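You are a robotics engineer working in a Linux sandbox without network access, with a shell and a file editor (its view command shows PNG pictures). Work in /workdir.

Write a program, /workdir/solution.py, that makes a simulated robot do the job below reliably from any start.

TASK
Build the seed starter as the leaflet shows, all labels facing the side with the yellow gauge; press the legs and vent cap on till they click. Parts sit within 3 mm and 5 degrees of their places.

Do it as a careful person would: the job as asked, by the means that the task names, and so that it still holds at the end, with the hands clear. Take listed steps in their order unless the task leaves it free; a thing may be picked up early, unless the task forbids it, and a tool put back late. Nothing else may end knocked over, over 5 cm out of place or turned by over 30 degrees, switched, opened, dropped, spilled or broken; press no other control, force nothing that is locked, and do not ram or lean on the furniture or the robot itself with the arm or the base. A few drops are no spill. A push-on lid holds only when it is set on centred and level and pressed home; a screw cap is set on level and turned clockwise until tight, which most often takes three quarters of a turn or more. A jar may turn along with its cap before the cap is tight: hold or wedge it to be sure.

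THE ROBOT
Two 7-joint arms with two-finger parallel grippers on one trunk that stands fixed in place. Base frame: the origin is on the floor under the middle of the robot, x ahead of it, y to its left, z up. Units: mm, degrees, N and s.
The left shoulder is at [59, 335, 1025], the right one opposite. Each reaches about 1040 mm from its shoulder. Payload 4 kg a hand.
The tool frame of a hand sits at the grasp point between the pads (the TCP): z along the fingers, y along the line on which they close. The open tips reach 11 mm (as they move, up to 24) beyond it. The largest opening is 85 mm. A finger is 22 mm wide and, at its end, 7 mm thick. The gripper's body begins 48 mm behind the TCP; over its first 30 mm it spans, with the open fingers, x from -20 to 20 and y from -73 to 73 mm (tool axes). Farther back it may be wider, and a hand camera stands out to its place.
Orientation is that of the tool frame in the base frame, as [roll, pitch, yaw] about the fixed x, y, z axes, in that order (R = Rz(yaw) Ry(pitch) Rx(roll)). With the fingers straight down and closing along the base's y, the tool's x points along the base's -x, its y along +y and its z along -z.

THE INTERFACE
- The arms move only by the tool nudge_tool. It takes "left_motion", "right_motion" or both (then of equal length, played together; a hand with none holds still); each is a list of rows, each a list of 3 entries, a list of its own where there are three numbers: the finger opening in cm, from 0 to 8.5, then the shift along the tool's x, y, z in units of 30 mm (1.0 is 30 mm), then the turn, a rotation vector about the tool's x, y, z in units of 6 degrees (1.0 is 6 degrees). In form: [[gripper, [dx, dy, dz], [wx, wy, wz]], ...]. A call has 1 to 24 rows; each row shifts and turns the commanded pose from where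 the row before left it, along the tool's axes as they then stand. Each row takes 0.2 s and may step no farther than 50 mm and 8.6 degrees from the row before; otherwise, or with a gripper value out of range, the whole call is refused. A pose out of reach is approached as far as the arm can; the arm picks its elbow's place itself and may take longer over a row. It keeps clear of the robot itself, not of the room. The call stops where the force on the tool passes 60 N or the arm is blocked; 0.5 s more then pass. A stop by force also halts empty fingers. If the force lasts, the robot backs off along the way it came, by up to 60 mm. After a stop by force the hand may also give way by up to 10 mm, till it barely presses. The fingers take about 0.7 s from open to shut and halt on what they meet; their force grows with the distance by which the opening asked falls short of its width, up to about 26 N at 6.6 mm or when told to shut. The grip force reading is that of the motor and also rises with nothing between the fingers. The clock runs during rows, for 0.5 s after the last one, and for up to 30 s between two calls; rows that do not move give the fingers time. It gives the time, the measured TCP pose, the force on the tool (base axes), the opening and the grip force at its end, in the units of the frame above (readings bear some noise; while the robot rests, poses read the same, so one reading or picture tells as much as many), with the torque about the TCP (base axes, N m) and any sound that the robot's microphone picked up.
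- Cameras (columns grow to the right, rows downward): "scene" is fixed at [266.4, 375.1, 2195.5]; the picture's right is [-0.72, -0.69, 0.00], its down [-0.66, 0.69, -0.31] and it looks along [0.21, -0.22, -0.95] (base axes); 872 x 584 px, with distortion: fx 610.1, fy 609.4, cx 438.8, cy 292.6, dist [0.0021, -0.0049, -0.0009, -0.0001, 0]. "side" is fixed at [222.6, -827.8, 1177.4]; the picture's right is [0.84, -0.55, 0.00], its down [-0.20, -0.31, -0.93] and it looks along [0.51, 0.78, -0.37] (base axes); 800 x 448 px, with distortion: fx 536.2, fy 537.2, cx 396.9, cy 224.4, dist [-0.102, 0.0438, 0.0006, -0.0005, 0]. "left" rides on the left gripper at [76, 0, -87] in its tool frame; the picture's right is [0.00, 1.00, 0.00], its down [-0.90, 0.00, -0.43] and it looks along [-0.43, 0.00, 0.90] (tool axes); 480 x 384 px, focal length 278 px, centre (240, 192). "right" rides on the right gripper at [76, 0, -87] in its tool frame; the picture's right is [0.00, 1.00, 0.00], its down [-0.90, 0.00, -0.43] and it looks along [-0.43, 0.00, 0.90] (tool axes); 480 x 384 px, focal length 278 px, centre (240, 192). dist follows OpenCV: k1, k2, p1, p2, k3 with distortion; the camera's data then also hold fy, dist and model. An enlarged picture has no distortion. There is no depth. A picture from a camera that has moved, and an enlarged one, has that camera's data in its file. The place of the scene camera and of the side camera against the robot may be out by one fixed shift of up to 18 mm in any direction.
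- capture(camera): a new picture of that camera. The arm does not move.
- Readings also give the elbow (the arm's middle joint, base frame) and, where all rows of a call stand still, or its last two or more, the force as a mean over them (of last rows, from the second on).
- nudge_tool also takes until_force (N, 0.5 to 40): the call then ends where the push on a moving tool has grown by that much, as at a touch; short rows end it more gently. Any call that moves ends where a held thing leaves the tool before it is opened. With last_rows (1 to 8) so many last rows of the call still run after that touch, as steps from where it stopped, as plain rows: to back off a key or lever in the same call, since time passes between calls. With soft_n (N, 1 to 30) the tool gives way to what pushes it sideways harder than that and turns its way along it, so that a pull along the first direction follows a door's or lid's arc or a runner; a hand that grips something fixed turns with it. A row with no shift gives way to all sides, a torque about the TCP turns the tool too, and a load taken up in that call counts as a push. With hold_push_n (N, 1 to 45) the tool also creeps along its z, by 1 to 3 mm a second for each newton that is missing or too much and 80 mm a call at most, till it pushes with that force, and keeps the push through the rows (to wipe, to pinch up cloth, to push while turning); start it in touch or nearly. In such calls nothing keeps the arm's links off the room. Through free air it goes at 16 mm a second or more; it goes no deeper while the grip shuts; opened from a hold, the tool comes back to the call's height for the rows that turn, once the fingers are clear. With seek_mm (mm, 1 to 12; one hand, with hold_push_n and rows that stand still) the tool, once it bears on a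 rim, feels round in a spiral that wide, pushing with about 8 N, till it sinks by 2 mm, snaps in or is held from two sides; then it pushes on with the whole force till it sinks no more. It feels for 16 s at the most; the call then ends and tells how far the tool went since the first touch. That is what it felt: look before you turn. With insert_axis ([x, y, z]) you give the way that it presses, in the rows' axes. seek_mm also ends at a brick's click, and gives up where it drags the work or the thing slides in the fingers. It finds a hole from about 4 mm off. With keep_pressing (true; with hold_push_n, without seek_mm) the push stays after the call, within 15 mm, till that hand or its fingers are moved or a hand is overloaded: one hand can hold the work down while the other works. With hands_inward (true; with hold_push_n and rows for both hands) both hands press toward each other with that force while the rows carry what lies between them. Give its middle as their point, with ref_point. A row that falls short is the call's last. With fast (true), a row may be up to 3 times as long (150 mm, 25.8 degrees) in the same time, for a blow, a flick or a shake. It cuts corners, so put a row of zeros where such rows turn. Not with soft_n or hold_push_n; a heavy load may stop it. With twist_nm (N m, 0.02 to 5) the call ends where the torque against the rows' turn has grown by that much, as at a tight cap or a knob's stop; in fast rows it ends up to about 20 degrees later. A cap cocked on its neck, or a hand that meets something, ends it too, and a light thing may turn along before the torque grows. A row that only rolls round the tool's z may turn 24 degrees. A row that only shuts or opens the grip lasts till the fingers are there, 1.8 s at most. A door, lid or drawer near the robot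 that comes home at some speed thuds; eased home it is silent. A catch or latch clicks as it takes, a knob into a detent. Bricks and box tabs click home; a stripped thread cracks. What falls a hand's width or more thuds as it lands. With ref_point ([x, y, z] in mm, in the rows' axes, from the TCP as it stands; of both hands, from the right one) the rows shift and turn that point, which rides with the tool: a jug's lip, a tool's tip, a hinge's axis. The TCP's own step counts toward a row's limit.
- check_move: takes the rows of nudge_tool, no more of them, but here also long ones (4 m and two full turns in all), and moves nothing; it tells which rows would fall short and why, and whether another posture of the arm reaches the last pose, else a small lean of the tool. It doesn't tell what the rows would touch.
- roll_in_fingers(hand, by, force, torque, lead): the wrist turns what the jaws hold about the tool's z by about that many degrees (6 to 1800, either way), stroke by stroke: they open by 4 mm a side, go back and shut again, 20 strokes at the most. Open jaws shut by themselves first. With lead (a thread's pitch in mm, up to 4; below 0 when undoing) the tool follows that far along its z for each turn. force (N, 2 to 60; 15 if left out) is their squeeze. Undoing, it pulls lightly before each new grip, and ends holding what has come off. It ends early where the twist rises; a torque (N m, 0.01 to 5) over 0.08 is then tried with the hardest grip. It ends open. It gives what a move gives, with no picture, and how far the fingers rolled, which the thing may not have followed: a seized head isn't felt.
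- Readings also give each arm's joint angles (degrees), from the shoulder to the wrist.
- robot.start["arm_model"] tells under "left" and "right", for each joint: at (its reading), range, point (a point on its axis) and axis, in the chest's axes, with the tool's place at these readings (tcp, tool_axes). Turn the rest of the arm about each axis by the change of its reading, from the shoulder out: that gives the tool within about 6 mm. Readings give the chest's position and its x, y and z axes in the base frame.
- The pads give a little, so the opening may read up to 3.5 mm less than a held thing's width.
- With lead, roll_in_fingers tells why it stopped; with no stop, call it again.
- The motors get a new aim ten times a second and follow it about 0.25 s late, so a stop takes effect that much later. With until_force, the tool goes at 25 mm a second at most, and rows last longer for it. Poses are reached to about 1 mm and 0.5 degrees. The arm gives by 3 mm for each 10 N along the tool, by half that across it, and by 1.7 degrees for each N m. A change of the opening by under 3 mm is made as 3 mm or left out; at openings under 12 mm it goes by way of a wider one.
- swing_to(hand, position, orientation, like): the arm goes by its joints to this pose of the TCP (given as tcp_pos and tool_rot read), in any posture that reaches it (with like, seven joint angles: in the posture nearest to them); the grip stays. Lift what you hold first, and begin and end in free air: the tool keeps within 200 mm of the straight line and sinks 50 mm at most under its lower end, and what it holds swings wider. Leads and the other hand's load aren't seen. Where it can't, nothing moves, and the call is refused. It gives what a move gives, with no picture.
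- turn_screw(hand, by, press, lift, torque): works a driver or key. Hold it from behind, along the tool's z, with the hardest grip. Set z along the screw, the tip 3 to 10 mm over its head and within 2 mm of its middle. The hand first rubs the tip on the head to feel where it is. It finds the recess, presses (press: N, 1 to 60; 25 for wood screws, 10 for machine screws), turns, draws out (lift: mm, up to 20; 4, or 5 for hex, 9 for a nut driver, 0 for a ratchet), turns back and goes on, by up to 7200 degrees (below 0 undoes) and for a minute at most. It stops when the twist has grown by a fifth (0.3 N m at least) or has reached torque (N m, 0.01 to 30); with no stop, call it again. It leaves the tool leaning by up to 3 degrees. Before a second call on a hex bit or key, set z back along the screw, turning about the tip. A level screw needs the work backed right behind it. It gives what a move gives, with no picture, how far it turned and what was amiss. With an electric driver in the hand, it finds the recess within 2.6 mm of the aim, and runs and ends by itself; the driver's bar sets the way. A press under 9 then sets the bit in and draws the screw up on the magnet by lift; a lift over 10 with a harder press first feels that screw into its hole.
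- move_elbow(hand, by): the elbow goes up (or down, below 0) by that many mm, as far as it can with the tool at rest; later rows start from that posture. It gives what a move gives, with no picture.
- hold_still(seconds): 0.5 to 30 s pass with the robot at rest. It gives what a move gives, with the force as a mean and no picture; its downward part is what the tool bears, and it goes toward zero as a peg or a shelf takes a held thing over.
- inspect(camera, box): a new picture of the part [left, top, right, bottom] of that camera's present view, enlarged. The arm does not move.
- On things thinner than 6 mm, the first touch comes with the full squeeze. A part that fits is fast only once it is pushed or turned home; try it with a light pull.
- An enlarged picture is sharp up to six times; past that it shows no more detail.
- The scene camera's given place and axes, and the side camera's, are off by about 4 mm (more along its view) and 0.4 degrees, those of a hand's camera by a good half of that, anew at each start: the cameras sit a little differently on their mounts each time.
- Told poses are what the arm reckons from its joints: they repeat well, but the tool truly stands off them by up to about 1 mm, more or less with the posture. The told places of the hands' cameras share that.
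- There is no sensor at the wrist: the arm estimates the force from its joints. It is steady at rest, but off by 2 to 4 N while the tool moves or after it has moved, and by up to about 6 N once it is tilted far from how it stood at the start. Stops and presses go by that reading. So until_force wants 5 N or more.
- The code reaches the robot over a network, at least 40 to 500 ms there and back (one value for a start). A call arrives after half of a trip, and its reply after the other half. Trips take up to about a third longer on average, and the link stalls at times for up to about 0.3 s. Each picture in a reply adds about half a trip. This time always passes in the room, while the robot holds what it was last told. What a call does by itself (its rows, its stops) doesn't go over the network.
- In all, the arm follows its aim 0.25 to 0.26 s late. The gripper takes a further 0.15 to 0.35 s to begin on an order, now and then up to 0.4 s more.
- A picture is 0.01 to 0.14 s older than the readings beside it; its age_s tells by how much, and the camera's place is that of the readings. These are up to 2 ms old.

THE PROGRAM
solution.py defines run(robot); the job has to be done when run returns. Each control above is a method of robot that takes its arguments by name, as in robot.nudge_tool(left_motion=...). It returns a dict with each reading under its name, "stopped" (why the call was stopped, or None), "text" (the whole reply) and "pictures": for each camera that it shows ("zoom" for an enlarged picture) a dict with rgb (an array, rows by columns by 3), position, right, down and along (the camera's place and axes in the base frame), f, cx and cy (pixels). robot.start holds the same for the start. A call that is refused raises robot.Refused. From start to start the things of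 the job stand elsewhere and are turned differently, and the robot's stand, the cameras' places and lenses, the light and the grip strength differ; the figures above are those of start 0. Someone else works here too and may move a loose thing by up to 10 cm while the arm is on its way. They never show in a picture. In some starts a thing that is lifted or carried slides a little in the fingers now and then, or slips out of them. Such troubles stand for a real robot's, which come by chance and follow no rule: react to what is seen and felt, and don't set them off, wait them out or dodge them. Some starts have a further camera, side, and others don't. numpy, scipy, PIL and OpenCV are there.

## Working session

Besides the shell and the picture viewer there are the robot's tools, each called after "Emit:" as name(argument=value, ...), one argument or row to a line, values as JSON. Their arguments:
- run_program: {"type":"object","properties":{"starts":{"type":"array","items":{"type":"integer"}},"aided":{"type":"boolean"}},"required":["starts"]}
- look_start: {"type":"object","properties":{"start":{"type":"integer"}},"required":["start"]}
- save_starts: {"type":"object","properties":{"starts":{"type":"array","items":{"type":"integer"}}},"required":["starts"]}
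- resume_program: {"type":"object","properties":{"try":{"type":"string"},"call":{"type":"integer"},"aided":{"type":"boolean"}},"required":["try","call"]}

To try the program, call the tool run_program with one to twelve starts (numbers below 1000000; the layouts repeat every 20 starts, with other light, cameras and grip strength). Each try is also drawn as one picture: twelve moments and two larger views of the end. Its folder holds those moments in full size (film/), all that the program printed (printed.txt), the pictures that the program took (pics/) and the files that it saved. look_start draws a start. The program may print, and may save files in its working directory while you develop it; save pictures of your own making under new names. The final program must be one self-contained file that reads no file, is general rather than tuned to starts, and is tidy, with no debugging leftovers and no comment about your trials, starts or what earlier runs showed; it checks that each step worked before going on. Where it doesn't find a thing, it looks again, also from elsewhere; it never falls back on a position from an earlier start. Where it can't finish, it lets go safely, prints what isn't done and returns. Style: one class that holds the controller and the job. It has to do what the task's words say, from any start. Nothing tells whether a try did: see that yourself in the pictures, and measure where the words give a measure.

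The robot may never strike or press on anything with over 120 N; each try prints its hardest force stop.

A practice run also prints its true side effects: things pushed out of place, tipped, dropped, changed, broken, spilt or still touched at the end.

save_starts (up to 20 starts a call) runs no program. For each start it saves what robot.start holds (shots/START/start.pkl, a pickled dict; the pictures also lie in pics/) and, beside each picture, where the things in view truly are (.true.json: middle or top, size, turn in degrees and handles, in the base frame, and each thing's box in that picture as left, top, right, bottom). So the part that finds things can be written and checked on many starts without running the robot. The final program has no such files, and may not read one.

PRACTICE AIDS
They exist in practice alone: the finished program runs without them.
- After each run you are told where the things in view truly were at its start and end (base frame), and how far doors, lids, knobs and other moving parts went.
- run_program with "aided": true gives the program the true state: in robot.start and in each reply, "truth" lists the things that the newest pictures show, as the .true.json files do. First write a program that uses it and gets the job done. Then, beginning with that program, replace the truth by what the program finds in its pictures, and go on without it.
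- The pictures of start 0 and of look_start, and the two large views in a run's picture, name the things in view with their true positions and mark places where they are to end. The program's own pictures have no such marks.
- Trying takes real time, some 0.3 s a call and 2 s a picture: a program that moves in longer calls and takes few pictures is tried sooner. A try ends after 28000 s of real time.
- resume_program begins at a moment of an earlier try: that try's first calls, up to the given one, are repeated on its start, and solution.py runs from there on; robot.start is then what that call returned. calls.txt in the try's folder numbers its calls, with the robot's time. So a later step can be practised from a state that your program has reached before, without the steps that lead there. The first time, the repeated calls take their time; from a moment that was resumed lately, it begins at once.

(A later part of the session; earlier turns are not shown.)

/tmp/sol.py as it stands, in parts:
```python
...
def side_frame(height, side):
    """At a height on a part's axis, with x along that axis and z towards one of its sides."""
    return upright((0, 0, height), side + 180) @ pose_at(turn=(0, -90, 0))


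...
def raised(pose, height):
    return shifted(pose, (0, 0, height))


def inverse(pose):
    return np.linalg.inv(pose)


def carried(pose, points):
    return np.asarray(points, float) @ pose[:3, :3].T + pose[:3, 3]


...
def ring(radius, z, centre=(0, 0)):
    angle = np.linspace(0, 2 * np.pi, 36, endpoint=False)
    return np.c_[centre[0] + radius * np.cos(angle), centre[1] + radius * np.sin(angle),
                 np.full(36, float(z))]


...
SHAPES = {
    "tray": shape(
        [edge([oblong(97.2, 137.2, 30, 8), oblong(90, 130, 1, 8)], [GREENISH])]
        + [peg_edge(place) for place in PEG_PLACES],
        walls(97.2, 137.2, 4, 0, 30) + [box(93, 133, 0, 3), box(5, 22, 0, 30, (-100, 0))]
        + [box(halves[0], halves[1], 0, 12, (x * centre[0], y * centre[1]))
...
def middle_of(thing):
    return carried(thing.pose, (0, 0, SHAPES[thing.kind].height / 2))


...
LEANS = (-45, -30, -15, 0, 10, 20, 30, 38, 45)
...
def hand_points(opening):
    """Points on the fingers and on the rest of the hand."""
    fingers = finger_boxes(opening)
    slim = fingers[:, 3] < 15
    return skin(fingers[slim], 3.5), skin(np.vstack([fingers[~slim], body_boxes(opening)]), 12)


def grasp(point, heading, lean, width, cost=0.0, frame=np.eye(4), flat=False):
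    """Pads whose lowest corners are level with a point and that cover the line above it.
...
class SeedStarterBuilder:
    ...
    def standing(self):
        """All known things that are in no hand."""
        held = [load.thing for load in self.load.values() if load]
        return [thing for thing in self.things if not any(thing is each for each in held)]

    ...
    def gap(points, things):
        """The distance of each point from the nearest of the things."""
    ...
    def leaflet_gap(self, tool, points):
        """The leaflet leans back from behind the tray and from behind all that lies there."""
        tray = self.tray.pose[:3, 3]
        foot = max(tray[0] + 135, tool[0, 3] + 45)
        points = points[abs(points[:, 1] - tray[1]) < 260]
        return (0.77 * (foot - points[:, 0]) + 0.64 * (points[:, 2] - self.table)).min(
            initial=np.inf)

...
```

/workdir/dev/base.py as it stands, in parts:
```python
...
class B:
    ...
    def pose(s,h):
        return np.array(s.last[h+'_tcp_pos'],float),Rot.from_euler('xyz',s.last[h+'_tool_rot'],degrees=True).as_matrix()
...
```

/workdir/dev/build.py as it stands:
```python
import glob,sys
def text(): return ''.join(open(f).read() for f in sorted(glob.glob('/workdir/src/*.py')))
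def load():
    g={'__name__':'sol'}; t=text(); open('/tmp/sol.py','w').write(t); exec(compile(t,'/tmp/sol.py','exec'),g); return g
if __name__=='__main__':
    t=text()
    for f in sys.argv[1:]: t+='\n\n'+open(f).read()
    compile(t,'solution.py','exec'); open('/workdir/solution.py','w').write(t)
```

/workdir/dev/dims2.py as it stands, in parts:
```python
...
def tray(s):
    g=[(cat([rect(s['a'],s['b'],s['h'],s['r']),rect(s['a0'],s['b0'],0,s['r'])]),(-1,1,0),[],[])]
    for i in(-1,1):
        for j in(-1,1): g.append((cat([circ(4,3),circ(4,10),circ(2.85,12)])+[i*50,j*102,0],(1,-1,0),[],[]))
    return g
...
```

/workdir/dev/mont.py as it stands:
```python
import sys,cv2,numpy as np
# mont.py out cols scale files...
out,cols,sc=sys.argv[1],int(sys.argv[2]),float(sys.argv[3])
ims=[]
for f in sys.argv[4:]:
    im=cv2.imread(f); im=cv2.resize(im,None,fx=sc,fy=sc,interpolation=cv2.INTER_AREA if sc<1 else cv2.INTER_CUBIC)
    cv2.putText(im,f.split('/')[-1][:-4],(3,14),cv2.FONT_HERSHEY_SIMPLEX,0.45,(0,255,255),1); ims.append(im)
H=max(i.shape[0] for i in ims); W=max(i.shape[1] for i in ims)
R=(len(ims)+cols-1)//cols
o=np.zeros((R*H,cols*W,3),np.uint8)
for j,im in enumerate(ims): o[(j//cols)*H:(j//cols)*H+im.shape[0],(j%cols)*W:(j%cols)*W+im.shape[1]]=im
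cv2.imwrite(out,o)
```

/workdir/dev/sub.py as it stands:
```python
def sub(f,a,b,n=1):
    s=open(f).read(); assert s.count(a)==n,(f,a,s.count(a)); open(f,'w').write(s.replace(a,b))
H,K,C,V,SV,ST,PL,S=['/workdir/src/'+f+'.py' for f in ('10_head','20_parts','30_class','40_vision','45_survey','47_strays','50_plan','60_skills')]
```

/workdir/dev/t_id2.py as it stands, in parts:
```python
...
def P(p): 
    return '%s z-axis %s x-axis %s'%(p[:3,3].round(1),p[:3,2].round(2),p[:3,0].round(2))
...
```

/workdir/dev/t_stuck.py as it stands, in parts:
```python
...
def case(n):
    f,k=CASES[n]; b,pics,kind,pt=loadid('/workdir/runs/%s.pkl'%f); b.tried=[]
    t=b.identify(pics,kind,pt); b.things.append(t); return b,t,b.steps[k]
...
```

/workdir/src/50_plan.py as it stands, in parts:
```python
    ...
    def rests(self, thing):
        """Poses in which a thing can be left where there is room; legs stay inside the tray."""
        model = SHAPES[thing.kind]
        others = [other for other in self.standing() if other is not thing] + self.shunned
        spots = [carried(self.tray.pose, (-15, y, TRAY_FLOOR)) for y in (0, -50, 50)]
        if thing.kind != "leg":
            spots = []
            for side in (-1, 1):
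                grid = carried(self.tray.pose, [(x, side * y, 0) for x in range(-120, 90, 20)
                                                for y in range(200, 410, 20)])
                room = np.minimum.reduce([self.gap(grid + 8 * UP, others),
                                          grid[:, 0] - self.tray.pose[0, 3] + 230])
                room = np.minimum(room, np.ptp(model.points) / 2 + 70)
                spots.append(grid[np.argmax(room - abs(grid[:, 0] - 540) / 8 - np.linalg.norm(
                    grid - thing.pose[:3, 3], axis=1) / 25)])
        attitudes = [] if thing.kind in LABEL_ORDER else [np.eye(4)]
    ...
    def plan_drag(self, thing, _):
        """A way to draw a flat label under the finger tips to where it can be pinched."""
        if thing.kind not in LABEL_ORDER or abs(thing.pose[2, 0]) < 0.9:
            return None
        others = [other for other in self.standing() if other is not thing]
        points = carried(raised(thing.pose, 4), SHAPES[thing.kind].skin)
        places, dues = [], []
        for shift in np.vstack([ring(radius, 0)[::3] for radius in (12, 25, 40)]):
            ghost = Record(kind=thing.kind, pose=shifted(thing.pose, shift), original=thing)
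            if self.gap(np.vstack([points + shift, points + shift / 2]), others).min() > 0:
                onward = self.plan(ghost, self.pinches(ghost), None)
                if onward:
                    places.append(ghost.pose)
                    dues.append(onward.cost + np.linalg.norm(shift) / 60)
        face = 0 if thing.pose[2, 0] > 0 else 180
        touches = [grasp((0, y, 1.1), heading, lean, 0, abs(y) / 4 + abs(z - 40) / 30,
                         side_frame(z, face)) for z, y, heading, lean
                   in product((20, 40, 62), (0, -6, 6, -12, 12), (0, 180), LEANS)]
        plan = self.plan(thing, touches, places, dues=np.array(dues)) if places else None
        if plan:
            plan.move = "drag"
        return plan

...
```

```bash
cd /workdir && cat src/47_strays.py; cat dev/t_stuck2.py; cat dev/t_stuck.py; cat dev/hook.py; cat dev/x_drop3.py
```

```text
    # ---------------------------------------------------------- finding parts in any position

    def expected(self, picture):
        """For each pixel, the depth and the material of what is known to be there."""
        height, width = picture.rgb.shape[:2]
        pixels = np.stack(np.meshgrid(np.arange(0.5, width, 2), np.arange(0.5, height, 2)), -1)
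        rays = np.dstack([(pixels - picture.centre) / picture.focal,
                          np.ones(pixels.shape[:2])]) @ picture.pose[:3, :3].T
        eye = picture.pose[:3, 3]
        depth = (self.table - eye[2]) / np.minimum(rays[..., 2], -0.01)
        material = np.zeros(depth.shape, int)
        names = list(MATERIALS)
        solids = [(pose, boxes + np.repeat((-2, 2), 3), "slate") for pose, boxes in picture.screens]
        for thing in self.standing():
            solids.append((thing.pose, SHAPES[thing.kind].boxes, MADE_OF[thing.kind]))
            if thing.kind == "pot":
                solids.append((thing.pose, np.array([box(25, 25, 60, 61.2)]), "soil"))
        solids.append((self.tray.pose, np.array([box(5, 24, 0, 31, (-101, 0))]), "yellow"))
        for pose, boxes, name in solids:
            corners = self.project(picture, carried(pose, skin(boxes, 500)))[0] / 2
            (left, top), (right, bottom) = np.clip([corners.min(0), corners.max(0) + 2], 0,
                                                   width).astype(int)
            window = np.s_[top:bottom, left:right]
            hit = crossing(boxes, carried(inverse(pose), eye), rays[window] @ pose[:3, :3])
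            material[window][hit < depth[window]] = names.index(name)
            depth[window] = np.minimum(depth[window], hit)
        return (each.repeat(2, 0).repeat(2, 1)[:height, :width] for each in (depth, material))

    def tints(self, picture):
        """A picture's colours in the terms of MATERIALS."""
        red, green, blue = np.moveaxis(np.log(picture.rgb + 8) - self.white[picture.camera], -1, 0)
        return np.dstack([red - green, blue - (red + green) / 2, (red + green + blue) / 3])

    def evidence(self, picture, kind):
        """Maps that are 1 where a part's colours show unexplained and -1 where they don't show."""
        tints = self.tints(picture)
        shown = np.argmin([(((tints - mean) / spread) ** 2).sum(-1)
                           for mean, spread in MATERIALS.values()], 0)
        depth, known = self.expected(picture)
        scale = picture.focal[0] / np.median(depth)
        disc = cv2.getStructuringElement(cv2.MORPH_ELLIPSE, (2 * int(2.5 * scale) + 1,) * 2)
        maps = []
        for name in (MADE_OF[kind], "soil")[:1 + (kind == "pot")]:
            number = list(MATERIALS).index(name)
            mask = cv2.morphologyEx((shown == number).astype(np.uint8), cv2.MORPH_CLOSE, disc)
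            explained = cv2.dilate((known == number).astype(np.uint8), disc)
            maps.append(np.where(mask, 1.0 - explained, -1.0).astype(np.float32))
        return Record(picture=picture, maps=np.array(maps), depth=depth, scale=scale)

    def clues(self, pictures, kind):
        """Places on the bench where a part's colour shows unexplained, likeliest first."""
        found, area = [], self.bench() + (60, 0, -150, 0)
        last = self.trail.get(kind, self.tray)
        if kind == "dome":
            return [np.r_[middle_of(last)[:2], self.table + 80]]
        size = np.sort(np.ptp(SHAPES[kind].points, axis=0))[1] / 3
        for picture in pictures:
            view = self.evidence(picture, kind)
            mask = np.maximum(view.maps, 0).max(0)
            peaks = (cv2.GaussianBlur(mask, (0, 0), size * view.scale)
                     - cv2.blur(mask, (int(14 * size * view.scale),) * 2))
            for _ in range(12):
                row, column = np.unravel_index(peaks.argmax(), peaks.shape)
                point = carried(picture.pose, view.depth[row, column] * np.r_[
                    ((column, row) - picture.centre) / picture.focal, 1])
                away = np.hypot(*(point - last.pose[:3, 3])[:2])
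                if (peaks[row, column] > 0.12 and point[2] < self.table + 170
                        and (point[:2] > area[:2]).all() and (point[:2] < area[2:]).all()):
                    found.append((away / 400 - peaks[row, column], len(found), point))
                cv2.circle(peaks, (int(column), int(row)), int(5 * size * view.scale), 0, -1)
        return [point for _, _, point in sorted(found)]

    def backing(self, view, maps, points, layers=0):
        """The evidence at points; none where something known hides them."""
        pixels, depth = self.project(view.picture, points)
        size = np.array(view.depth.shape[::-1])
        column, row = np.moveaxis(np.clip(pixels + 0.5, 0, size - 1).astype(int), -1, 0)
        seen = ((pixels > 0) & (pixels < size - 1)).all(-1) & (depth < view.depth[row, column] + 9)
        return maps[layers, row, column] * seen

    def cover(self, views, blurred, kind, middles, turns):
        """For each trial pose, how much of the part's area lies on its colours."""
        hull = patches(kind)
        across = turns.as_matrix().transpose(0, 2, 1).astype(np.float32)
        points, normals = hull.points @ across + middles[:, None], hull.normals @ across
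        total = -np.maximum(self.table - 2 - points[..., 2].min(1), 0) / 40
        for view, maps in zip(views, blurred):
            facing = normals @ unit(view.picture.pose[:3, 3] - middles)[..., None]
            total = total + 4 / len(views) * np.mean(
                np.maximum(facing[..., 0], 0) * self.backing(view, maps, points, hull.soil), 1)
        return total

    def match_colours(self, pictures, kind, point):
        """Poses near a point at which a part covers its colours in all pictures, best first."""
        views = [self.evidence(picture, kind) for picture in pictures]
        chance = self.chance
        size = np.linalg.norm(patches(kind).points, axis=1).max()

        def blurred(width):
            """The maps, widened first so that a thing seen edge-on does not fade out."""
            return [np.array([cv2.GaussianBlur(
                cv2.dilate(each, np.ones((2 * int(0.7 * width * view.scale) + 1,) * 2)), (0, 0),
                width * view.scale) for each in view.maps]) for view in views]
        middles = (chance.uniform((-1, -1, 0), (1, 1, 1), (60000, 3)) * (30 + size, 30 + size, 170)
                   + (*point[:2], self.table))
        rough = blurred(size / 8)
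        merit = sum(self.backing(view, maps.max(0)[None] + 0.5, middles)
                    for view, maps in zip(views, rough))
        middles = middles[np.argsort(-merit)[:500]].repeat(6, 0)
        turns = Rotation.random(len(middles), random_state=chance)
        best = np.argsort(-self.cover(views, rough, kind, middles, turns))[:48]
        middles, turns = middles[best], turns[best]
        for share in np.repeat((1, 0.6, 0.35, 0.2, 0.1, 0.05), 3):
            steps = chance.normal(size=(len(middles), 24, 6)) * share
            steps[:, 0] = 0
            steps = steps.reshape(-1, 6)
            index = np.arange(len(middles)).repeat(24)
            middles = middles[index] + steps[:, :3] * size / 6
            turns = Rotation.from_rotvec(steps[:, 3:] * 0.35) * turns[index]
            merit = self.cover(views, blurred(size * share / 12), kind, middles, turns)
            best = merit.reshape(-1, 24).argmax(1) + np.arange(0, len(merit), 24)
            best = best[np.argsort(-merit[best])[:max(len(best) - 2, 1)]]
            middles, turns = middles[best], turns[best]
        return merit[best[0]], [
            pose_at(middle, turn) @ pose_at((0, 0, -SHAPES[kind].height / 2))
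            for middle, turn in zip(middles, turns.as_rotvec(degrees=True))]

    def chimney_near(self, pictures, point):
        """The place near a point at which all pictures show a white patch like the chimney."""
        across = np.arange(-200, 201, 5)
        places = np.stack(np.meshgrid(point[0] + across, point[1] + across,
                                      self.table + np.arange(85, 200, 5)), -1)
        places = places.reshape(len(across), -1, 3)
        merit = -np.linalg.norm((places - point)[..., :2], axis=-1) / 70
        for picture in pictures:
            tints = self.tints(picture)
            mask = np.float32((abs(tints - MATERIALS["white"][0])[..., :2] < 0.04).all(-1)
                              & (tints[..., 2] > 0.08))
            pixels, depth = self.project(picture, places)
            scale = picture.focal[0] / np.median(depth)
            peaks = (cv2.GaussianBlur(mask, (0, 0), 10 * scale)
                     - cv2.blur(mask, (int(90 * scale),) * 2))
            merit += np.log(np.maximum(self.sample(Record(rgb=peaks), pixels), 0) + 0.03)
        return places.reshape(-1, 3)[merit.argmax()]

    def likely_poses(self, pictures, kind, point):
        """Guesses at the pose of a part near a point, and how far they may be out."""
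        if kind == "dome":
            # It has no colour to go by, but hangs under its chimney.
            chimney = self.chimney_near(pictures, point)
            return [pose_at(chimney, (x, y, 0)) @ upright((0, 0, -CAP_LEVEL), yaw) for x, y, yaw in
                    product((0, -15, 15), (0, -15, 15), range(0, 180, 20))], (7, 7, 8, 5, 5, 6)
        merit, poses = self.match_colours(pictures, kind, point)
        guesses = []
        for pose in poses if merit > 0.15 else ():
            if len(guesses) < 6 and all(pose[:3, 2] @ other[:3, 2] < 0.98 for other in guesses):
                guesses += [pose, overturned(pose, SHAPES[kind].height)]
        if kind in LABEL_ORDER:
            # Colours hardly tell how a label is rolled; most often it lies on a face.
            guesses += [pose @ upright((0, 0, 0), azimuth(pose[2, :3])) for pose in guesses]
        if kind == "leg":
            # Its pin shows so little that colours may be out by the pin's length.
            guesses += [pose @ pose_at((0, 0, z)) for pose in guesses for z in (-10, 10)]
        if kind == "deck":
            # It is too broad to flip over, and colours may be out by one of its windows.
            guesses = [pose @ pose_at((0, y, 0)) for pose in guesses if pose[2, 2] > 0
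                       for y in (0, -60, 60)]
        return guesses, (1.5, 1.5, 1.5, 3, 3, 3)

    def identify(self, pictures, kind, point):
        """The part that the pictures show near a point, however it lies, or None."""
        guesses, spread = self.likely_poses(pictures, kind, point)
        screens = [(raised(pose, -SINKAGE), boxes)
                   for pose, boxes in self.screens(part(kind, upright(point)))]
        thing = None
        for guess in guesses:
            pose, score = self.fit(pictures, kind, guess, spread, None, screens)
            score -= max(self.table - 2 - carried(pose, SHAPES[kind].points)[:, 2].min(), 0) / 10
            if score > (thing.score if thing else 0.5):
                thing = part(kind, pose, exact=True, stray=True, score=score)
        if thing:
            self.orient(pictures, thing)
        return thing

    def shows_colour(self, pictures, thing):
        """Whether a part's colours back its outlines, which clutter alone can feign."""
        views = [self.evidence(picture, thing.kind) for picture in pictures]
        cover = self.cover(views, [view.maps for view in views], thing.kind, middle_of(thing)[None],
                           Rotation.from_matrix(thing.pose[None, :3, :3]))
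        return thing.score + cover[0] > 0.88

    def look_round(self, point, radius, count):
        """Hand pictures of a place, each from a side that differs from those before."""
        around = ring(radius, 0) + point
        screens = self.screens(part(None, upright(point)))
        options = []
        for hand, tool, cost in self.views(HANDS, point, 230 + 0.6 * radius):
            view = self.view_from(hand, tool, 85)
            seen = self.in_sight(view, ring(20, 10)[::4] + point, screens).mean()
            options.append(Record(hand=hand, tool=tool, side=unit(view.pose[:3, 3] - point),
                                  cost=cost + 5 * (1 - seen)))
        pictures, sides = [], []

        def demerit(option):
            apart = angle_between(np.array(sides or [UP]), option.side).min()
            return (option.cost + 2 * self.parked[option.hand]
                    + (max(40 - apart, 0) / 4 if sides else apart / 8))
        while options and len(pictures) < count:
            best = min(options, key=demerit)
            options = [option for option in options if option.side @ best.side < 0.99]
            sides.append(best.side)
            pictures.append(self.look_from(best.hand, best.tool, np.r_[around, around + 40 * UP]))
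        return pictures

    def examine(self, kind, point):
        """Looks at a place from three sides and adds the part that shows there, if any."""
        size = np.linalg.norm(patches(kind).points, axis=1).max()
        pictures = self.look_round(point, 40 + size, 3)
        thing = len(pictures) > 1 and self.identify(pictures, kind, point)
        if (thing and (kind == "dome" or self.shows_colour(pictures, thing))
                and (kind in ("deck", "dome", "cap") or self.has_room(thing))):
            self.things.append(thing)

    def glances(self, kind):
        """Pictures in which a missing part may show: of its last place, then of the whole bench."""
        last = self.trail.get(kind)
        if last and not last.stray:
            yield self.look_round(np.r_[middle_of(last)[:2], self.table + 20], 200, 1)
        pictures = self.survey()
        if kind in LABEL_ORDER:
            self.read_rack()
        yield pictures
        for y, x in product((-440, -220, 0, 220, 440), (-90, 90)):
            point = self.tray.pose[:3, 3] + (x, y, 0)
            pictures = self.look_round(point, 200, 1)
            if pictures and kind in SIGHTS:
                self.take_stock(pictures, np.tile(point[:2], 2) + (-250, -250, 250, 250), [kind])
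            yield pictures

    def search(self, kind):
        """Looks for the missing parts of a kind till all are known or no place is left."""
        if kind in LABEL_ORDER and self.missing("rack"):
            self.survey()
            self.read_rack()
        visited = []
        for pictures in self.glances(kind) if self.missing(kind) else ():
            for point in self.clues(pictures, kind)[:4] if self.missing(kind) else ():
                if self.missing(kind) and all(np.linalg.norm(point - other) > 40
                                              for other in visited):
                    visited.append(point)
                    self.examine(kind, point)
            if not self.missing(kind):
                return

from t_stuck import *
import itertools
for n in sys.argv[1:]:
    b,t,step=case(n)
    others=[o for o in b.standing() if o is not t]
    pts=carried(raised(t.pose,4),SHAPES[t.kind].skin)
    for shift in np.vstack([ring(r,0)[::3] for r in (12,25,40)]):
        gh=Record(kind=t.kind,pose=shifted(t.pose,shift),original=t)
        if b.gap(np.vstack([pts+shift,pts+shift/2]),others).min()>0:
            o=b.plan(gh,b.pinches(gh),None); print(shift.round(),o and round(o.cost,1),end='; ')
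    print()
    face=0 if t.pose[2,0]>0 else 180
    for z,y,h,l in itertools.product((20,40,62),(0,-6,6,-12,12),(0,180),(0,20,38)):
        g=grasp((0,y,1.1),h,l,0,0,side_frame(z,face)); tool=t.pose@g.tool
        c=b.crowding(tool,0,t)
        if c<np.inf: print((z,y,h,l),round(c,1),[round(float(b.effort(k,tool,60)),1) for k in HANDS],end='; ')
    print()
from t_id2 import *
CASES={'5':('046_start5/id617',15),'12':('046_start12/id376',14),'14':('046_start14/id969',15),'15':('046_start15/id586',15),'19':('046_start19/id397',14)}
def case(n):
    f,k=CASES[n]; b,pics,kind,pt=loadid('/workdir/runs/%s.pkl'%f); b.tried=[]
    t=b.identify(pics,kind,pt); b.things.append(t); return b,t,b.steps[k]
if __name__=='__main__':
  for n in sys.argv[1:] or CASES:
    b,t,step=case(n); loc=inverse(b.tray.pose)@t.pose
    print(n,t.kind,'in tray frame',P(loc))
    gs=b.pinches(t); ok=[]
    for g in gs:
        tool=t.pose@g.tool; e=min(float(b.effort(h,tool,60)) for h in HANDS); c=b.best_play(t,g)
        if c[0]<np.inf: ok.append((round(g.pivot[2,3]),g.width,g.lean,round(azimuth(tool[:3,0])),round(e,1),round(c[0],1),c[1]))
    print(len(gs),'clear:',ok[:30])
    t0=time.time(); plan,_=b.route([t],b.seat_of(step)); print('  plan',plan and (round(plan.cost,1),plan.hand,plan.move,plan.grasp.lean,plan.grasp.width,plan.play,plan.seat is not None and P(plan.seat)),'%.0fs'%(time.time()-t0))
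# ---- development hook: logging and overlays
import pickle, time as _time
np.set_printoptions(suppress=True, precision=2, linewidth=200)
_LOG = open('log.txt', 'w'); _B = SeedStarterBuilder; _N = Record(calls=0, pics=0, fits=0, depth=0, truth=None, quiet=False)
def log(*a): print('  ' * _N.depth + ' '.join(str(x) for x in a), file=_LOG, flush=True)
def P(T): return '[%.1f %.1f %.1f | yaw %.1f tilt %.1f]' % (*T[:3, 3], azimuth(T[:3, 2]) if 45 < tilt_of(T) < 135 else azimuth(T[:3, 0]), tilt_of(T))
def _s(v):
    if isinstance(v, np.ndarray) and v.shape == (4, 4): return P(v)
    if isinstance(v, Record):
        if hasattr(v, 'grasp'): return 'plan(%s cost %.1f lean %s w %s play %s drop %s%s)' % (v.hand, v.cost, v.grasp.lean, v.grasp.width, v.play, v.drop, ' ' + v.move)
        if hasattr(v, 'kind') and hasattr(v, 'seat'): return v.kind + P(v.seat)
        if hasattr(v, 'kind') and hasattr(v, 'pose'): return v.kind + P(v.pose)
        return 'rec'
    if isinstance(v, (list, tuple)): return '(%s)' % ','.join(_s(x) for x in v) if len(v) < 4 else '<%d>' % len(v)
    if isinstance(v, float): return '%.2f' % v
    return str(v)[:60]
def _wrap(name):
    f = getattr(_B, name, None)
    if not f: return
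    def g(self, *a, **k):
        log('>', name, *[_s(x) for x in a], '@%d t=%.0f' % (_N.calls, self.readings['time_s'])); _N.depth += 1
        try: r = f(self, *a, **k)
        finally: _N.depth -= 1
        if r is not None: log('<', name, _s(r))
        return r
    setattr(_B, name, g)
for _n in "find_tray survey read_rack install review drag pick hand_over lower_load press check_seat feel_down check_load recover set_down examine identify tap unload look_round tick_off".split(): _wrap(_n)
class _Count:
    def __init__(s, r): s._r = r; s.start = r.start; s.Refused = r.Refused
    def __getattr__(s, n):
        f = getattr(s._r, n)
        def g(**k):
            _N.calls += 1
            try: r = f(**k)
            except s._r.Refused as e: log('REFUSED', n, e); raise
            if r.get('stopped') and 'as much as was asked' not in r['stopped']: log('STOP', r['stopped'][:150])
            if r.get('heard'): log('HEARD', r['heard'], '@%d' % _N.calls)
            if r.get('truth') and n in ('capture', 'inspect'): _N.truth = r['truth']
            for l in r['text'].split('\n'):
                if 'reach' in l or 'slid' in l or 'slip' in l: log('NOTE', l[:200])
            return r
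        return g
_fit = _B.fit
def _fit2(self, pictures, kind, guess, spread, pivot=None, screens=()):
    pose, score = _fit(self, pictures, kind, guess, spread, pivot, screens)
    pic = pictures[0]
    if pic.camera != 'scene' and not _N.quiet:
        _N.fits += 1; im = np.ascontiguousarray(pic.rgb[:, :, ::-1].clip(0, 255).astype(np.uint8))
        for T, c in ((guess, (255, 0, 255)), (pose, (0, 255, 255))):
            for u in self.project(pic, carried(T, self.outline(pic, kind, T, screens)[0]))[0]: cv2.circle(im, (int(u[0] * 16), int(u[1] * 16)), 12, c, -1, cv2.LINE_AA, 4)
        name = 'f%03d' % _N.fits; cv2.putText(im, '%s %.2f' % (kind, score), (150, 14), 0, .45, (0, 255, 255)); cv2.imwrite(name + '.jpg', im)
        pickle.dump(dict(pic={**vars(pic), 'rgb': pic.rgb.clip(0, 255).round().astype(np.uint8)}, kind=kind, guess=guess, spread=spread, pivot=pivot, screens=list(screens), pose=pose), open(name + '.pkl', 'wb'))
        pv = upright(carried(guess, (0, 0, SHAPES[kind].height / 2))) if pivot is None else pivot
        d = inverse(pv) @ pose @ inverse(guess) @ pv
        log(name, kind, '%.2f' % score, P(pose), 'd', d[:3, 3].round(1), turn_of(d).round(1))
    return pose, score
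_B.fit = _fit2
_init = _B.__init__
def _init2(self, robot): _init(self, _Count(robot))
_B.__init__ = _init2
def dump(b):
    for t in b.things: log('   ', t.kind, P(t.pose), 'mid', middle_of(t).round(1), 'loose' if t.loose else 'fixed', round(getattr(t, 'score', 0), 2))
_req = _B.require
def _req2(ok, what):
    if not ok: log('FAIL', what)
    _req(ok, what)
_B.require = staticmethod(_req2)
_inst = _B.install
def _inst2(self, *a):
    pickle.dump({k: v for k, v in vars(self).items() if k not in ('robot', 'readings', 'lens')}, open('state%d.pkl' % _N.calls, 'wb'))
    try: _inst(self, *a)
    except RuntimeError as e: log('GAVE UP', a[0].kind, e); raise
_B.install = _inst2
_fd = _B.feel_down
def _fd2(self, hand, goal, *a, **k):
    m0 = self.tool(hand); r = _fd(self, hand, goal, *a, **k); m = self.tool(hand)
    log('  miss before', (m0 - goal)[:2, 3], 'after', (m - goal)[:2, 3], 'rot', turn_of(m @ inverse(goal)), 'F', self.force(hand), 'w', self.opening(hand))
    return r
_B.feel_down = _fd2
_pr = _B.press
def _pr2(self, hand, *a):
    m0 = self.tool(hand); r = _pr(self, hand, *a); m = self.tool(hand)
    log('  pressed', (m - m0)[:3, 3], 'rot', turn_of(m @ inverse(m0)), 'F', self.force(hand), 'w', self.opening(hand)); return r
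_B.press = _pr2
_th = _B.take_hold
def _th2(self, hand, *a):
    try: _th(self, hand, *a)
    finally: log('  held w', self.opening(hand), 'F', self.force(hand))
_B.take_hold = _th2
_sv = _B.survey
def _sv2(self, *a):
    r = _sv(self, *a); dump(self); return r
_B.survey = _sv2
_id = _B.identify
def _id2(self, pictures, kind, point):
    pickle.dump(dict(state={k: v for k, v in vars(self).items() if k not in ('robot', 'readings', 'lens')}, kind=kind, point=point,
                     pics=[{**vars(p), 'rgb': p.rgb.clip(0, 255).round().astype(np.uint8)} for p in pictures]), open('id%d.pkl' % _N.calls, 'wb'))
    _N.quiet = True
    try: r = _id(self, pictures, kind, point)
    finally: _N.quiet = False
    ims = []
    for pic in pictures:
        im = np.ascontiguousarray(pic.rgb[:, :, ::-1].clip(0, 255).astype(np.uint8)); ims.append(im)
        if r:
            for u in self.project(pic, carried(r.pose, self.outline(pic, kind, r.pose)[0]))[0]: cv2.circle(im, (int(u[0] * 16), int(u[1] * 16)), 12, (255, 255, 0), -1, cv2.LINE_AA, 4)
    cv2.imwrite('id%d.jpg' % _N.calls, np.hstack(ims)); log('IDENT', kind, '@%d' % _N.calls, r and (P(r.pose), round(r.score, 2)))
    return r
_B.identify = _id2
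_cal = _B.calibrate
def _cal2(self):
    _cal(self); log('CAL table %.2f' % self.table, P(self.tray.pose), [(h, self.camera_error[h][:3, 3].round(1), turn_of(self.camera_error[h]).round(2)) for h in HANDS])
_B.calibrate = _cal2
import traceback
_run = run
def run(robot):
    try: _run(robot)
    except Exception: log(traceback.format_exc()); print(traceback.format_exc()[-300:])
    log('calls', _N.calls)
_gl = _B.glide
def _gl2(self, hand, *st, **k):
    r = _gl(self, hand, *st, **k)
    if not r: log('GLIDE', hand, 'to', P(st[-1]), 'at', P(self.tool(hand)), 'F', self.force(hand), 'j', self.readings[hand + '_joint angles'], self.readings['text'].split('\n')[0][:150])
    return r
_B.glide = _gl2
_hd = _B.holds
def _hd2(self, hand):
    r = _hd(self, hand)
    if not r: log('  not held: w', self.opening(hand))
    return r
_B.holds = _hd2
_tg = _B.tangled
def _tg2(self, hand):
    r = _tg(self, hand)
    if r: log('TANGLED', hand, self.readings[hand + '_joint angles'])
    return r
_B.tangled = _tg2
# drops labels (and one leg) part-way through a carry
_D = Record(todo=None, carrying=False)
_carry = _B.carry
def _carry2(self, hand, goal):
    if _D.todo is None:
        seed = int(abs(sum(self.robot.start['left_tcp_pos'])) * 10) + 7; rng = np.random.default_rng(seed)
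        _D.todo = {k: [int(rng.integers(2)), rng.uniform(*r)] for k, r in zip(rng.permutation(LABEL_ORDER), ((0.0, 0.15), (0.2, 0.7), (0.7, 1.0)))}
        log('INJECT', _D.todo)
    load = self.load[hand]; kind = load.thing.kind
    far = np.linalg.norm((goal - self.aim[hand])[:2, 3]) > 100
    if far and kind in _D.todo:
        _D.todo[kind][0] -= 1
        if _D.todo[kind][0] < 0: _D.carrying = _D.todo.pop(kind)[1]
    return _carry(self, hand, goal)
_B.carry = _carry2
_follow = _B.follow
def _follow2(self, hand, poses, **k):
    if not _D.carrying: return _follow(self, hand, poses, **k)
    share, _D.carrying = _D.carrying, False
    way = np.cumsum([0] + [np.linalg.norm((a - b)[:2, 3]) for a, b in zip(poses, poses[1:])])
    n = int(np.searchsorted(way, share * way[-1])) + 1
    if not _follow(self, hand, poses[:n]): return False
    load = self.load[hand]
    log('DROPPED', load.thing.kind, '%.2f' % share, P(self.tool(hand) @ load.hold), '@%d' % _N.calls)
    self.grip[hand] = max(load.width + 6, 12)
    _follow(self, hand, poses[n:n + 4] or [self.aim[hand]]); self.set_grip(hand, 0)
    return False
_B.follow = _follow2
```

```bash
cd /workdir/dev && cat t_id2.py | head -30; cat > t_stuck3.py <<'EOF'
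from t_stuck import *
import itertools
for n in sys.argv[1:]:
    b,t,step=case(n)
    print(n, t.kind, P(t.pose), 'tray frame', P(inverse(b.tray.pose)@t.pose), 'table', b.table, 'mid', middle_of(t))
    pts=carried(raised(t.pose,4),SHAPES[t.kind].skin)
    for o in b.standing():
        if o is t: continue
        g=b.gap(pts,[o]).min()
        if g<40: print('  near',o.kind,P(o.pose),round(g,1))
    face=0 if t.pose[2,0]>0 else 180
    for z,y,h,l in itertools.product((20,62),(0,-12,12),(0,180),(0,20,38)):
        g=grasp((0,y,1.1),h,l,0,0,side_frame(z,face)); tool=t.pose@g.tool
        f,bo=(carried(tool,p) for p in hand_points(0))
        near=[o for o in b.standing() if o is not t]
        fg=[(round(b.gap(f,[o]).min(),1),o.kind) for o in near]; bg=[(round(b.gap(bo,[o]).min(),1),o.kind) for o in near]
        print((z,y,h,l),'finger',min(fg),'body',min(bg),'leaf',round(b.leaflet_gap(tool,bo),1),'low',round(f[:,2].min()-b.table,1), round(bo[:,2].min()-b.table,1))
EOF
python t_stuck3.py 14 15
```

```text
from t_phantom import *
def loadid(f):
    d=pickle.load(open(f,'rb'))
    pics=[Record(**p) for p in d['pics']]
    for p in pics: p.rgb=p.rgb.astype(np.float32)
    return with_state(d['state']),pics,d['kind'],d['point']
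def P(p): 
    return '%s z-axis %s x-axis %s'%(p[:3,3].round(1),p[:3,2].round(2),p[:3,0].round(2))
if __name__=='__main__':
  for f in sys.argv[1:]:
    b,pics,kind,pt=loadid(f)
    print(f,kind,pt.round())
    merit,poses=b.match_colours(pics,kind,pt)
    print('merit',merit)
    guesses,spread=b.likely_poses(pics,kind,pt)
    screens=b.screens(part(kind,upright(pt)))
    for g in guesses:
        pose,score=b.fit(pics,kind,g,spread,None,screens)
        print('  ',P(g),'->',P(pose),'%.2f'%score)
14 yellow label [ 555.2 -138.2  741.9] z-axis [-0.16  0.99 -0.  ] x-axis [-0.  0.  1.] tray frame [-109.6  -58.4    2. ] z-axis [-0.16  0.99 -0.  ] x-axis [-0.  0.  1.] table 739.9153560981872 mid [548.69 -98.76 741.77]
  near tray [664.9 -79.9 739.9] z-axis [ 0. -0.  1.] x-axis [ 1. -0. -0.] 2.3
  near cap [521.3 -81.7 739.9] z-axis [0. 0. 1.] x-axis [ 1. -0. -0.] 0.0
(20, 0, 0, 0) finger (np.float64(1.0), 'tray') body (np.float64(0.0), 'deck') leaf 183.7 low 3.0 38.0
(20, 0, 0, 20) finger (np.float64(0.3), 'tray') body (np.float64(0.0), 'deck') leaf 177.9 low 3.1 33.6
(20, 0, 0, 38) finger (np.float64(0.0), 'tray') body (np.float64(0.0), 'deck') leaf 169.7 low 3.1 26.4
(20, 0, 180, 0) finger (np.float64(1.0), 'tray') body (np.float64(0.0), 'deck') leaf 183.7 low 3.0 38.0
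(20, 0, 180, 20) finger (np.float64(0.0), 'tray') body (np.float64(0.0), 'deck') leaf 186.2 low 3.0 33.4
(20, 0, 180, 38) finger (np.float64(0.0), 'tray') body (np.float64(0.0), 'deck') leaf 180.3 low 3.0 26.2
(20, -12, 0, 0) finger (np.float64(0.0), 'tray') body (np.float64(0.0), 'deck') leaf 174.6 low 3.0 38.0
(20, -12, 0, 20) finger (np.float64(0.0), 'tray') body (np.float64(0.0), 'deck') leaf 168.8 low 3.1 33.6
(20, -12, 0, 38) finger (np.float64(0.0), 'tray') body (np.float64(0.0), 'deck') leaf 160.6 low 3.1 26.4
(20, -12, 180, 0) finger (np.float64(0.0), 'tray') body (np.float64(0.0), 'deck') leaf 174.6 low 3.0 38.0
(20, -12, 180, 20) finger (np.float64(0.0), 'tray') body (np.float64(0.0), 'deck') leaf 177.1 low 3.0 33.4
(20, -12, 180, 38) finger (np.float64(0.0), 'tray') body (np.float64(0.0), 'deck') leaf 171.2 low 3.0 26.2
(20, 12, 0, 0) finger (np.float64(8.4), 'cap') body (np.float64(2.0), 'deck') leaf 192.8 low 3.0 38.0
(20, 12, 0, 20) finger (np.float64(4.9), 'cap') body (np.float64(0.0), 'deck') leaf 187.0 low 3.1 33.6
(20, 12, 0, 38) finger (np.float64(3.8), 'cap') body (np.float64(0.0), 'deck') leaf 178.8 low 3.1 26.4
(20, 12, 180, 0) finger (np.float64(8.4), 'cap') body (np.float64(2.0), 'deck') leaf 192.8 low 3.0 38.0
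(20, 12, 180, 20) finger (np.float64(8.0), 'cap') body (np.float64(0.0), 'deck') leaf 195.3 low 3.0 33.4
(20, 12, 180, 38) finger (np.float64(6.0), 'cap') body (np.float64(0.0), 'deck') leaf 189.5 low 3.0 26.2
(62, 0, 0, 0) finger (np.float64(0.0), 'cap') body (np.float64(1.9), 'deck') leaf 188.9 low 2.8 37.8
(62, 0, 0, 20) finger (np.float64(0.0), 'cap') body (np.float64(1.2), 'pot') leaf 183.0 low 2.9 33.5
(62, 0, 0, 38) finger (np.float64(0.0), 'cap') body (np.float64(0.0), 'deck') leaf 174.9 low 2.9 26.3
(62, 0, 180, 0) finger (np.float64(0.0), 'cap') body (np.float64(1.9), 'deck') leaf 188.9 low 2.8 37.8
(62, 0, 180, 20) finger (np.float64(0.0), 'cap') body (np.float64(1.8), 'deck') leaf 191.3 low 2.8 33.2
(62, 0, 180, 38) finger (np.float64(0.0), 'cap') body (np.float64(0.0), 'deck') leaf 185.5 low 2.9 26.0
(62, -12, 0, 0) finger (np.float64(0.0), 'tray') body (np.float64(0.0), 'deck') leaf 179.8 low 2.8 37.8
(62, -12, 0, 20) finger (np.float64(0.0), 'tray') body (np.float64(0.0), 'deck') leaf 173.9 low 2.9 33.5
(62, -12, 0, 38) finger (np.float64(0.0), 'tray') body (np.float64(0.0), 'deck') leaf 165.7 low 2.9 26.3
(62, -12, 180, 0) finger (np.float64(0.0), 'tray') body (np.float64(0.0), 'deck') leaf 179.8 low 2.8 37.8
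(62, -12, 180, 20) finger (np.float64(0.0), 'tray') body (np.float64(0.0), 'deck') leaf 182.2 low 2.8 33.2
(62, -12, 180, 38) finger (np.float64(0.0), 'tray') body (np.float64(0.0), 'deck') leaf 176.4 low 2.9 26.0
(62, 12, 0, 0) finger (np.float64(0.0), 'cap') body (np.float64(1.9), 'deck') leaf 198.0 low 2.8 37.8
(62, 12, 0, 20) finger (np.float64(0.0), 'cap') body (np.float64(0.9), 'deck') leaf 192.2 low 2.9 33.5
(62, 12, 0, 38) finger (np.float64(0.0), 'cap') body (np.float64(0.0), 'deck') leaf 184.0 low 2.9 26.3
(62, 12, 180, 0) finger (np.float64(0.0), 'cap') body (np.float64(1.9), 'deck') leaf 198.0 low 2.8 37.8
(62, 12, 180, 20) finger (np.float64(0.0), 'cap') body (np.float64(3.7), 'deck') leaf 200.5 low 2.8 33.2
(62, 12, 180, 38) finger (np.float64(0.0), 'cap') body (np.float64(1.2), 'deck') leaf 194.6 low 2.9 26.0
15 yellow label [610.  -29.  740.5] z-axis [-0.12  0.99  0.  ] x-axis [-0.  0. -1.] tray frame [-105.3  -98.8    0.9] z-axis [-0.12  0.99  0.  ] x-axis [-0.  0. -1.] table 739.6198507786912 mid [605.19  10.74 740.62]
  near tray [715.5  69.6 739.6] z-axis [ 0. -0.  1.] x-axis [ 1. -0. -0.] 0.0
(20, 0, 0, 0) finger (np.float64(0.0), 'tray') body (np.float64(0.0), 'deck') leaf 179.5 low 2.0 37.0
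(20, 0, 0, 20) finger (np.float64(0.0), 'tray') body (np.float64(0.0), 'deck') leaf 174.1 low 2.0 32.4
(20, 0, 0, 38) finger (np.float64(0.0), 'tray') body (np.float64(0.0), 'deck') leaf 166.2 low 2.0 25.2
(20, 0, 180, 0) finger (np.float64(0.0), 'tray') body (np.float64(0.0), 'deck') leaf 179.5 low 2.0 37.0
(20, 0, 180, 20) finger (np.float64(0.0), 'tray') body (np.float64(0.0), 'deck') leaf 180.4 low 2.1 32.6
(20, 0, 180, 38) finger (np.float64(0.0), 'tray') body (np.float64(0.0), 'deck') leaf 174.3 low 2.0 25.4
(20, -12, 0, 0) finger (np.float64(0.0), 'tray') body (np.float64(0.0), 'deck') leaf 170.3 low 2.0 37.0
(20, -12, 0, 20) finger (np.float64(0.0), 'tray') body (np.float64(0.0), 'deck') leaf 164.9 low 2.0 32.4
(20, -12, 0, 38) finger (np.float64(0.0), 'tray') body (np.float64(0.0), 'deck') leaf 157.0 low 2.0 25.2
(20, -12, 180, 0) finger (np.float64(0.0), 'tray') body (np.float64(0.0), 'deck') leaf 170.3 low 2.0 37.0
(20, -12, 180, 20) finger (np.float64(0.0), 'tray') body (np.float64(0.0), 'deck') leaf 171.3 low 2.1 32.6
(20, -12, 180, 38) finger (np.float64(0.0), 'tray') body (np.float64(0.0), 'deck') leaf 165.2 low 2.0 25.4
(20, 12, 0, 0) finger (np.float64(7.6), 'tray') body (np.float64(1.1), 'deck') leaf 188.7 low 2.0 37.0
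(20, 12, 0, 20) finger (np.float64(7.6), 'tray') body (np.float64(0.7), 'deck') leaf 183.3 low 2.0 32.4
(20, 12, 0, 38) finger (np.float64(6.7), 'tray') body (np.float64(0.0), 'deck') leaf 175.4 low 2.0 25.2
(20, 12, 180, 0) finger (np.float64(7.6), 'tray') body (np.float64(1.1), 'deck') leaf 188.7 low 2.0 37.0
(20, 12, 180, 20) finger (np.float64(4.1), 'tray') body (np.float64(0.0), 'deck') leaf 189.6 low 2.1 32.6
(20, 12, 180, 38) finger (np.float64(4.6), 'tray') body (np.float64(0.0), 'deck') leaf 183.5 low 2.0 25.4
(62, 0, 0, 0) finger (np.float64(1.4), 'tray') body (np.float64(0.0), 'deck') leaf 183.5 low 2.1 37.1
(62, 0, 0, 20) finger (np.float64(0.9), 'tray') body (np.float64(0.0), 'deck') leaf 178.0 low 2.2 32.6
(62, 0, 0, 38) finger (np.float64(0.1), 'tray') body (np.float64(0.0), 'deck') leaf 170.1 low 2.2 25.3
(62, 0, 180, 0) finger (np.float64(1.4), 'tray') body (np.float64(0.0), 'deck') leaf 183.5 low 2.1 37.1
(62, 0, 180, 20) finger (np.float64(0.0), 'tray') body (np.float64(0.0), 'deck') leaf 184.4 low 2.2 32.8
(62, 0, 180, 38) finger (np.float64(0.0), 'tray') body (np.float64(0.0), 'deck') leaf 178.3 low 2.2 25.5
(62, -12, 0, 0) finger (np.float64(0.0), 'tray') body (np.float64(0.0), 'deck') leaf 174.3 low 2.1 37.1
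(62, -12, 0, 20) finger (np.float64(0.0), 'tray') body (np.float64(0.0), 'deck') leaf 168.9 low 2.2 32.6
(62, -12, 0, 38) finger (np.float64(0.0), 'tray') body (np.float64(0.0), 'deck') leaf 161.0 low 2.2 25.3
(62, -12, 180, 0) finger (np.float64(0.0), 'tray') body (np.float64(0.0), 'deck') leaf 174.3 low 2.1 37.1
(62, -12, 180, 20) finger (np.float64(0.0), 'tray') body (np.float64(0.0), 'deck') leaf 175.2 low 2.2 32.8
(62, -12, 180, 38) finger (np.float64(0.0), 'tray') body (np.float64(0.0), 'deck') leaf 169.1 low 2.2 25.5
(62, 12, 0, 0) finger (np.float64(9.3), 'tray') body (np.float64(1.1), 'deck') leaf 192.6 low 2.1 37.1
(62, 12, 0, 20) finger (np.float64(8.9), 'tray') body (np.float64(0.0), 'deck') leaf 187.2 low 2.2 32.6
(62, 12, 0, 38) finger (np.float64(9.2), 'tray') body (np.float64(0.0), 'deck') leaf 179.3 low 2.2 25.3
(62, 12, 180, 0) finger (np.float64(9.3), 'tray') body (np.float64(1.1), 'deck') leaf 192.6 low 2.1 37.1
(62, 12, 180, 20) finger (np.float64(8.7), 'tray') body (np.float64(1.3), 'deck') leaf 193.6 low 2.2 32.8
(62, 12, 180, 38) finger (np.float64(8.7), 'tray') body (np.float64(0.0), 'deck') leaf 187.5 low 2.2 25.5
```

```bash
cd /workdir && python dev/mont.py /tmp/m.png 1 1.0 runs/046_start14/id969.jpg runs/046_start15/id586.jpg
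```

```text
(no output)
```

View /tmp/m.png

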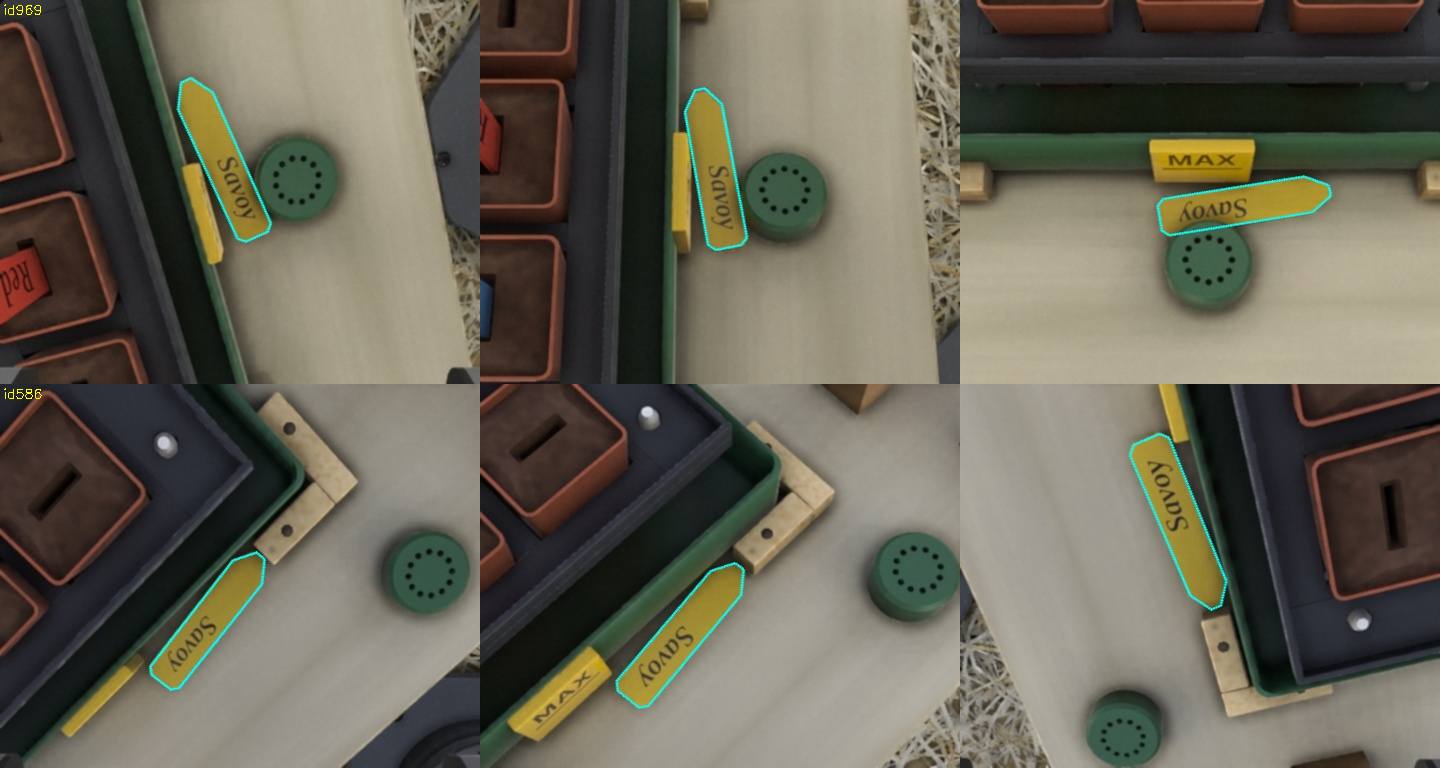

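```bash
cd /workdir && python - <<'EOF'
import sys; sys.path.insert(0,'dev')
from sub import *
sub(PL,'''        others = [other for other in self.standing() if other is not thing]
        points = carried(raised(thing.pose, 4), SHAPES[thing.kind].skin)
        places, dues = [], []
        for shift in np.vstack([ring(radius, 0)[::3] for radius in (12, 25, 40)]):
''','''        others = [other for other in self.standing() if other is not thing]
        points = carried(raised(thing.pose, 4), SHAPES[thing.kind].skin * (1, 0.6, 1))
        places, dues = [], []
        for shift in np.vstack([ring(radius, 0)[::3] for radius in (12, 25, 40, 60)]):
''')
sub(PL,'''                   in product((20, 40, 62), (0, -6, 6, -12, 12), (0, 180), LEANS)]''',
'''                   in product((20, 40, 62), (0, -6, 6, -12, 12), range(0, 360, 90), LEANS)]''')
EOF
python dev/build.py dev/hook.py >/dev/null; cd dev; timeout 550 python t_stuck.py 14 15 19 12
```

```text
14 yellow label in tray frame [-109.6  -58.4    2. ] z-axis [-0.16  0.99 -0.  ] x-axis [-0.  0.  1.]
388 clear: []
  plan None 9s
15 yellow label in tray frame [-105.3  -98.8    0.9] z-axis [-0.12  0.99  0.  ] x-axis [-0.  0. -1.]
388 clear: []
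  plan (np.float64(3.4), 'left', 'drag', 20, 0, 16, '[550.  -29.  740.5] z-axis [-0.12  0.99  0.  ] x-axis [-0.  0. -1.]') 17s
19 red label in tray frame [-105.8   32.     1. ] z-axis [-0.27  0.96  0.  ] x-axis [-0.  0. -1.]
388 clear: []
  plan (np.float64(2.2), 'right', 'drag', 20, 0, 16, '[557.8 131.5 740.9] z-axis [-0.27  0.96  0.  ] x-axis [-0.  0. -1.]') 15s
12 red label in tray frame [-9.9 99.1 50.9] z-axis [0.99 0.09 0.06] x-axis [-0.06 -0.01  1.  ]
388 clear: [(40, 80, 25, 97, inf, np.float64(2.3), 16)]
  plan (np.float64(1.9), 'left', 'drag', 10, 0, 16, '[705.6 278.6 791.5] z-axis [0.99 0.09 0.06] x-axis [-0.06 -0.01  1.  ]') 7s
```

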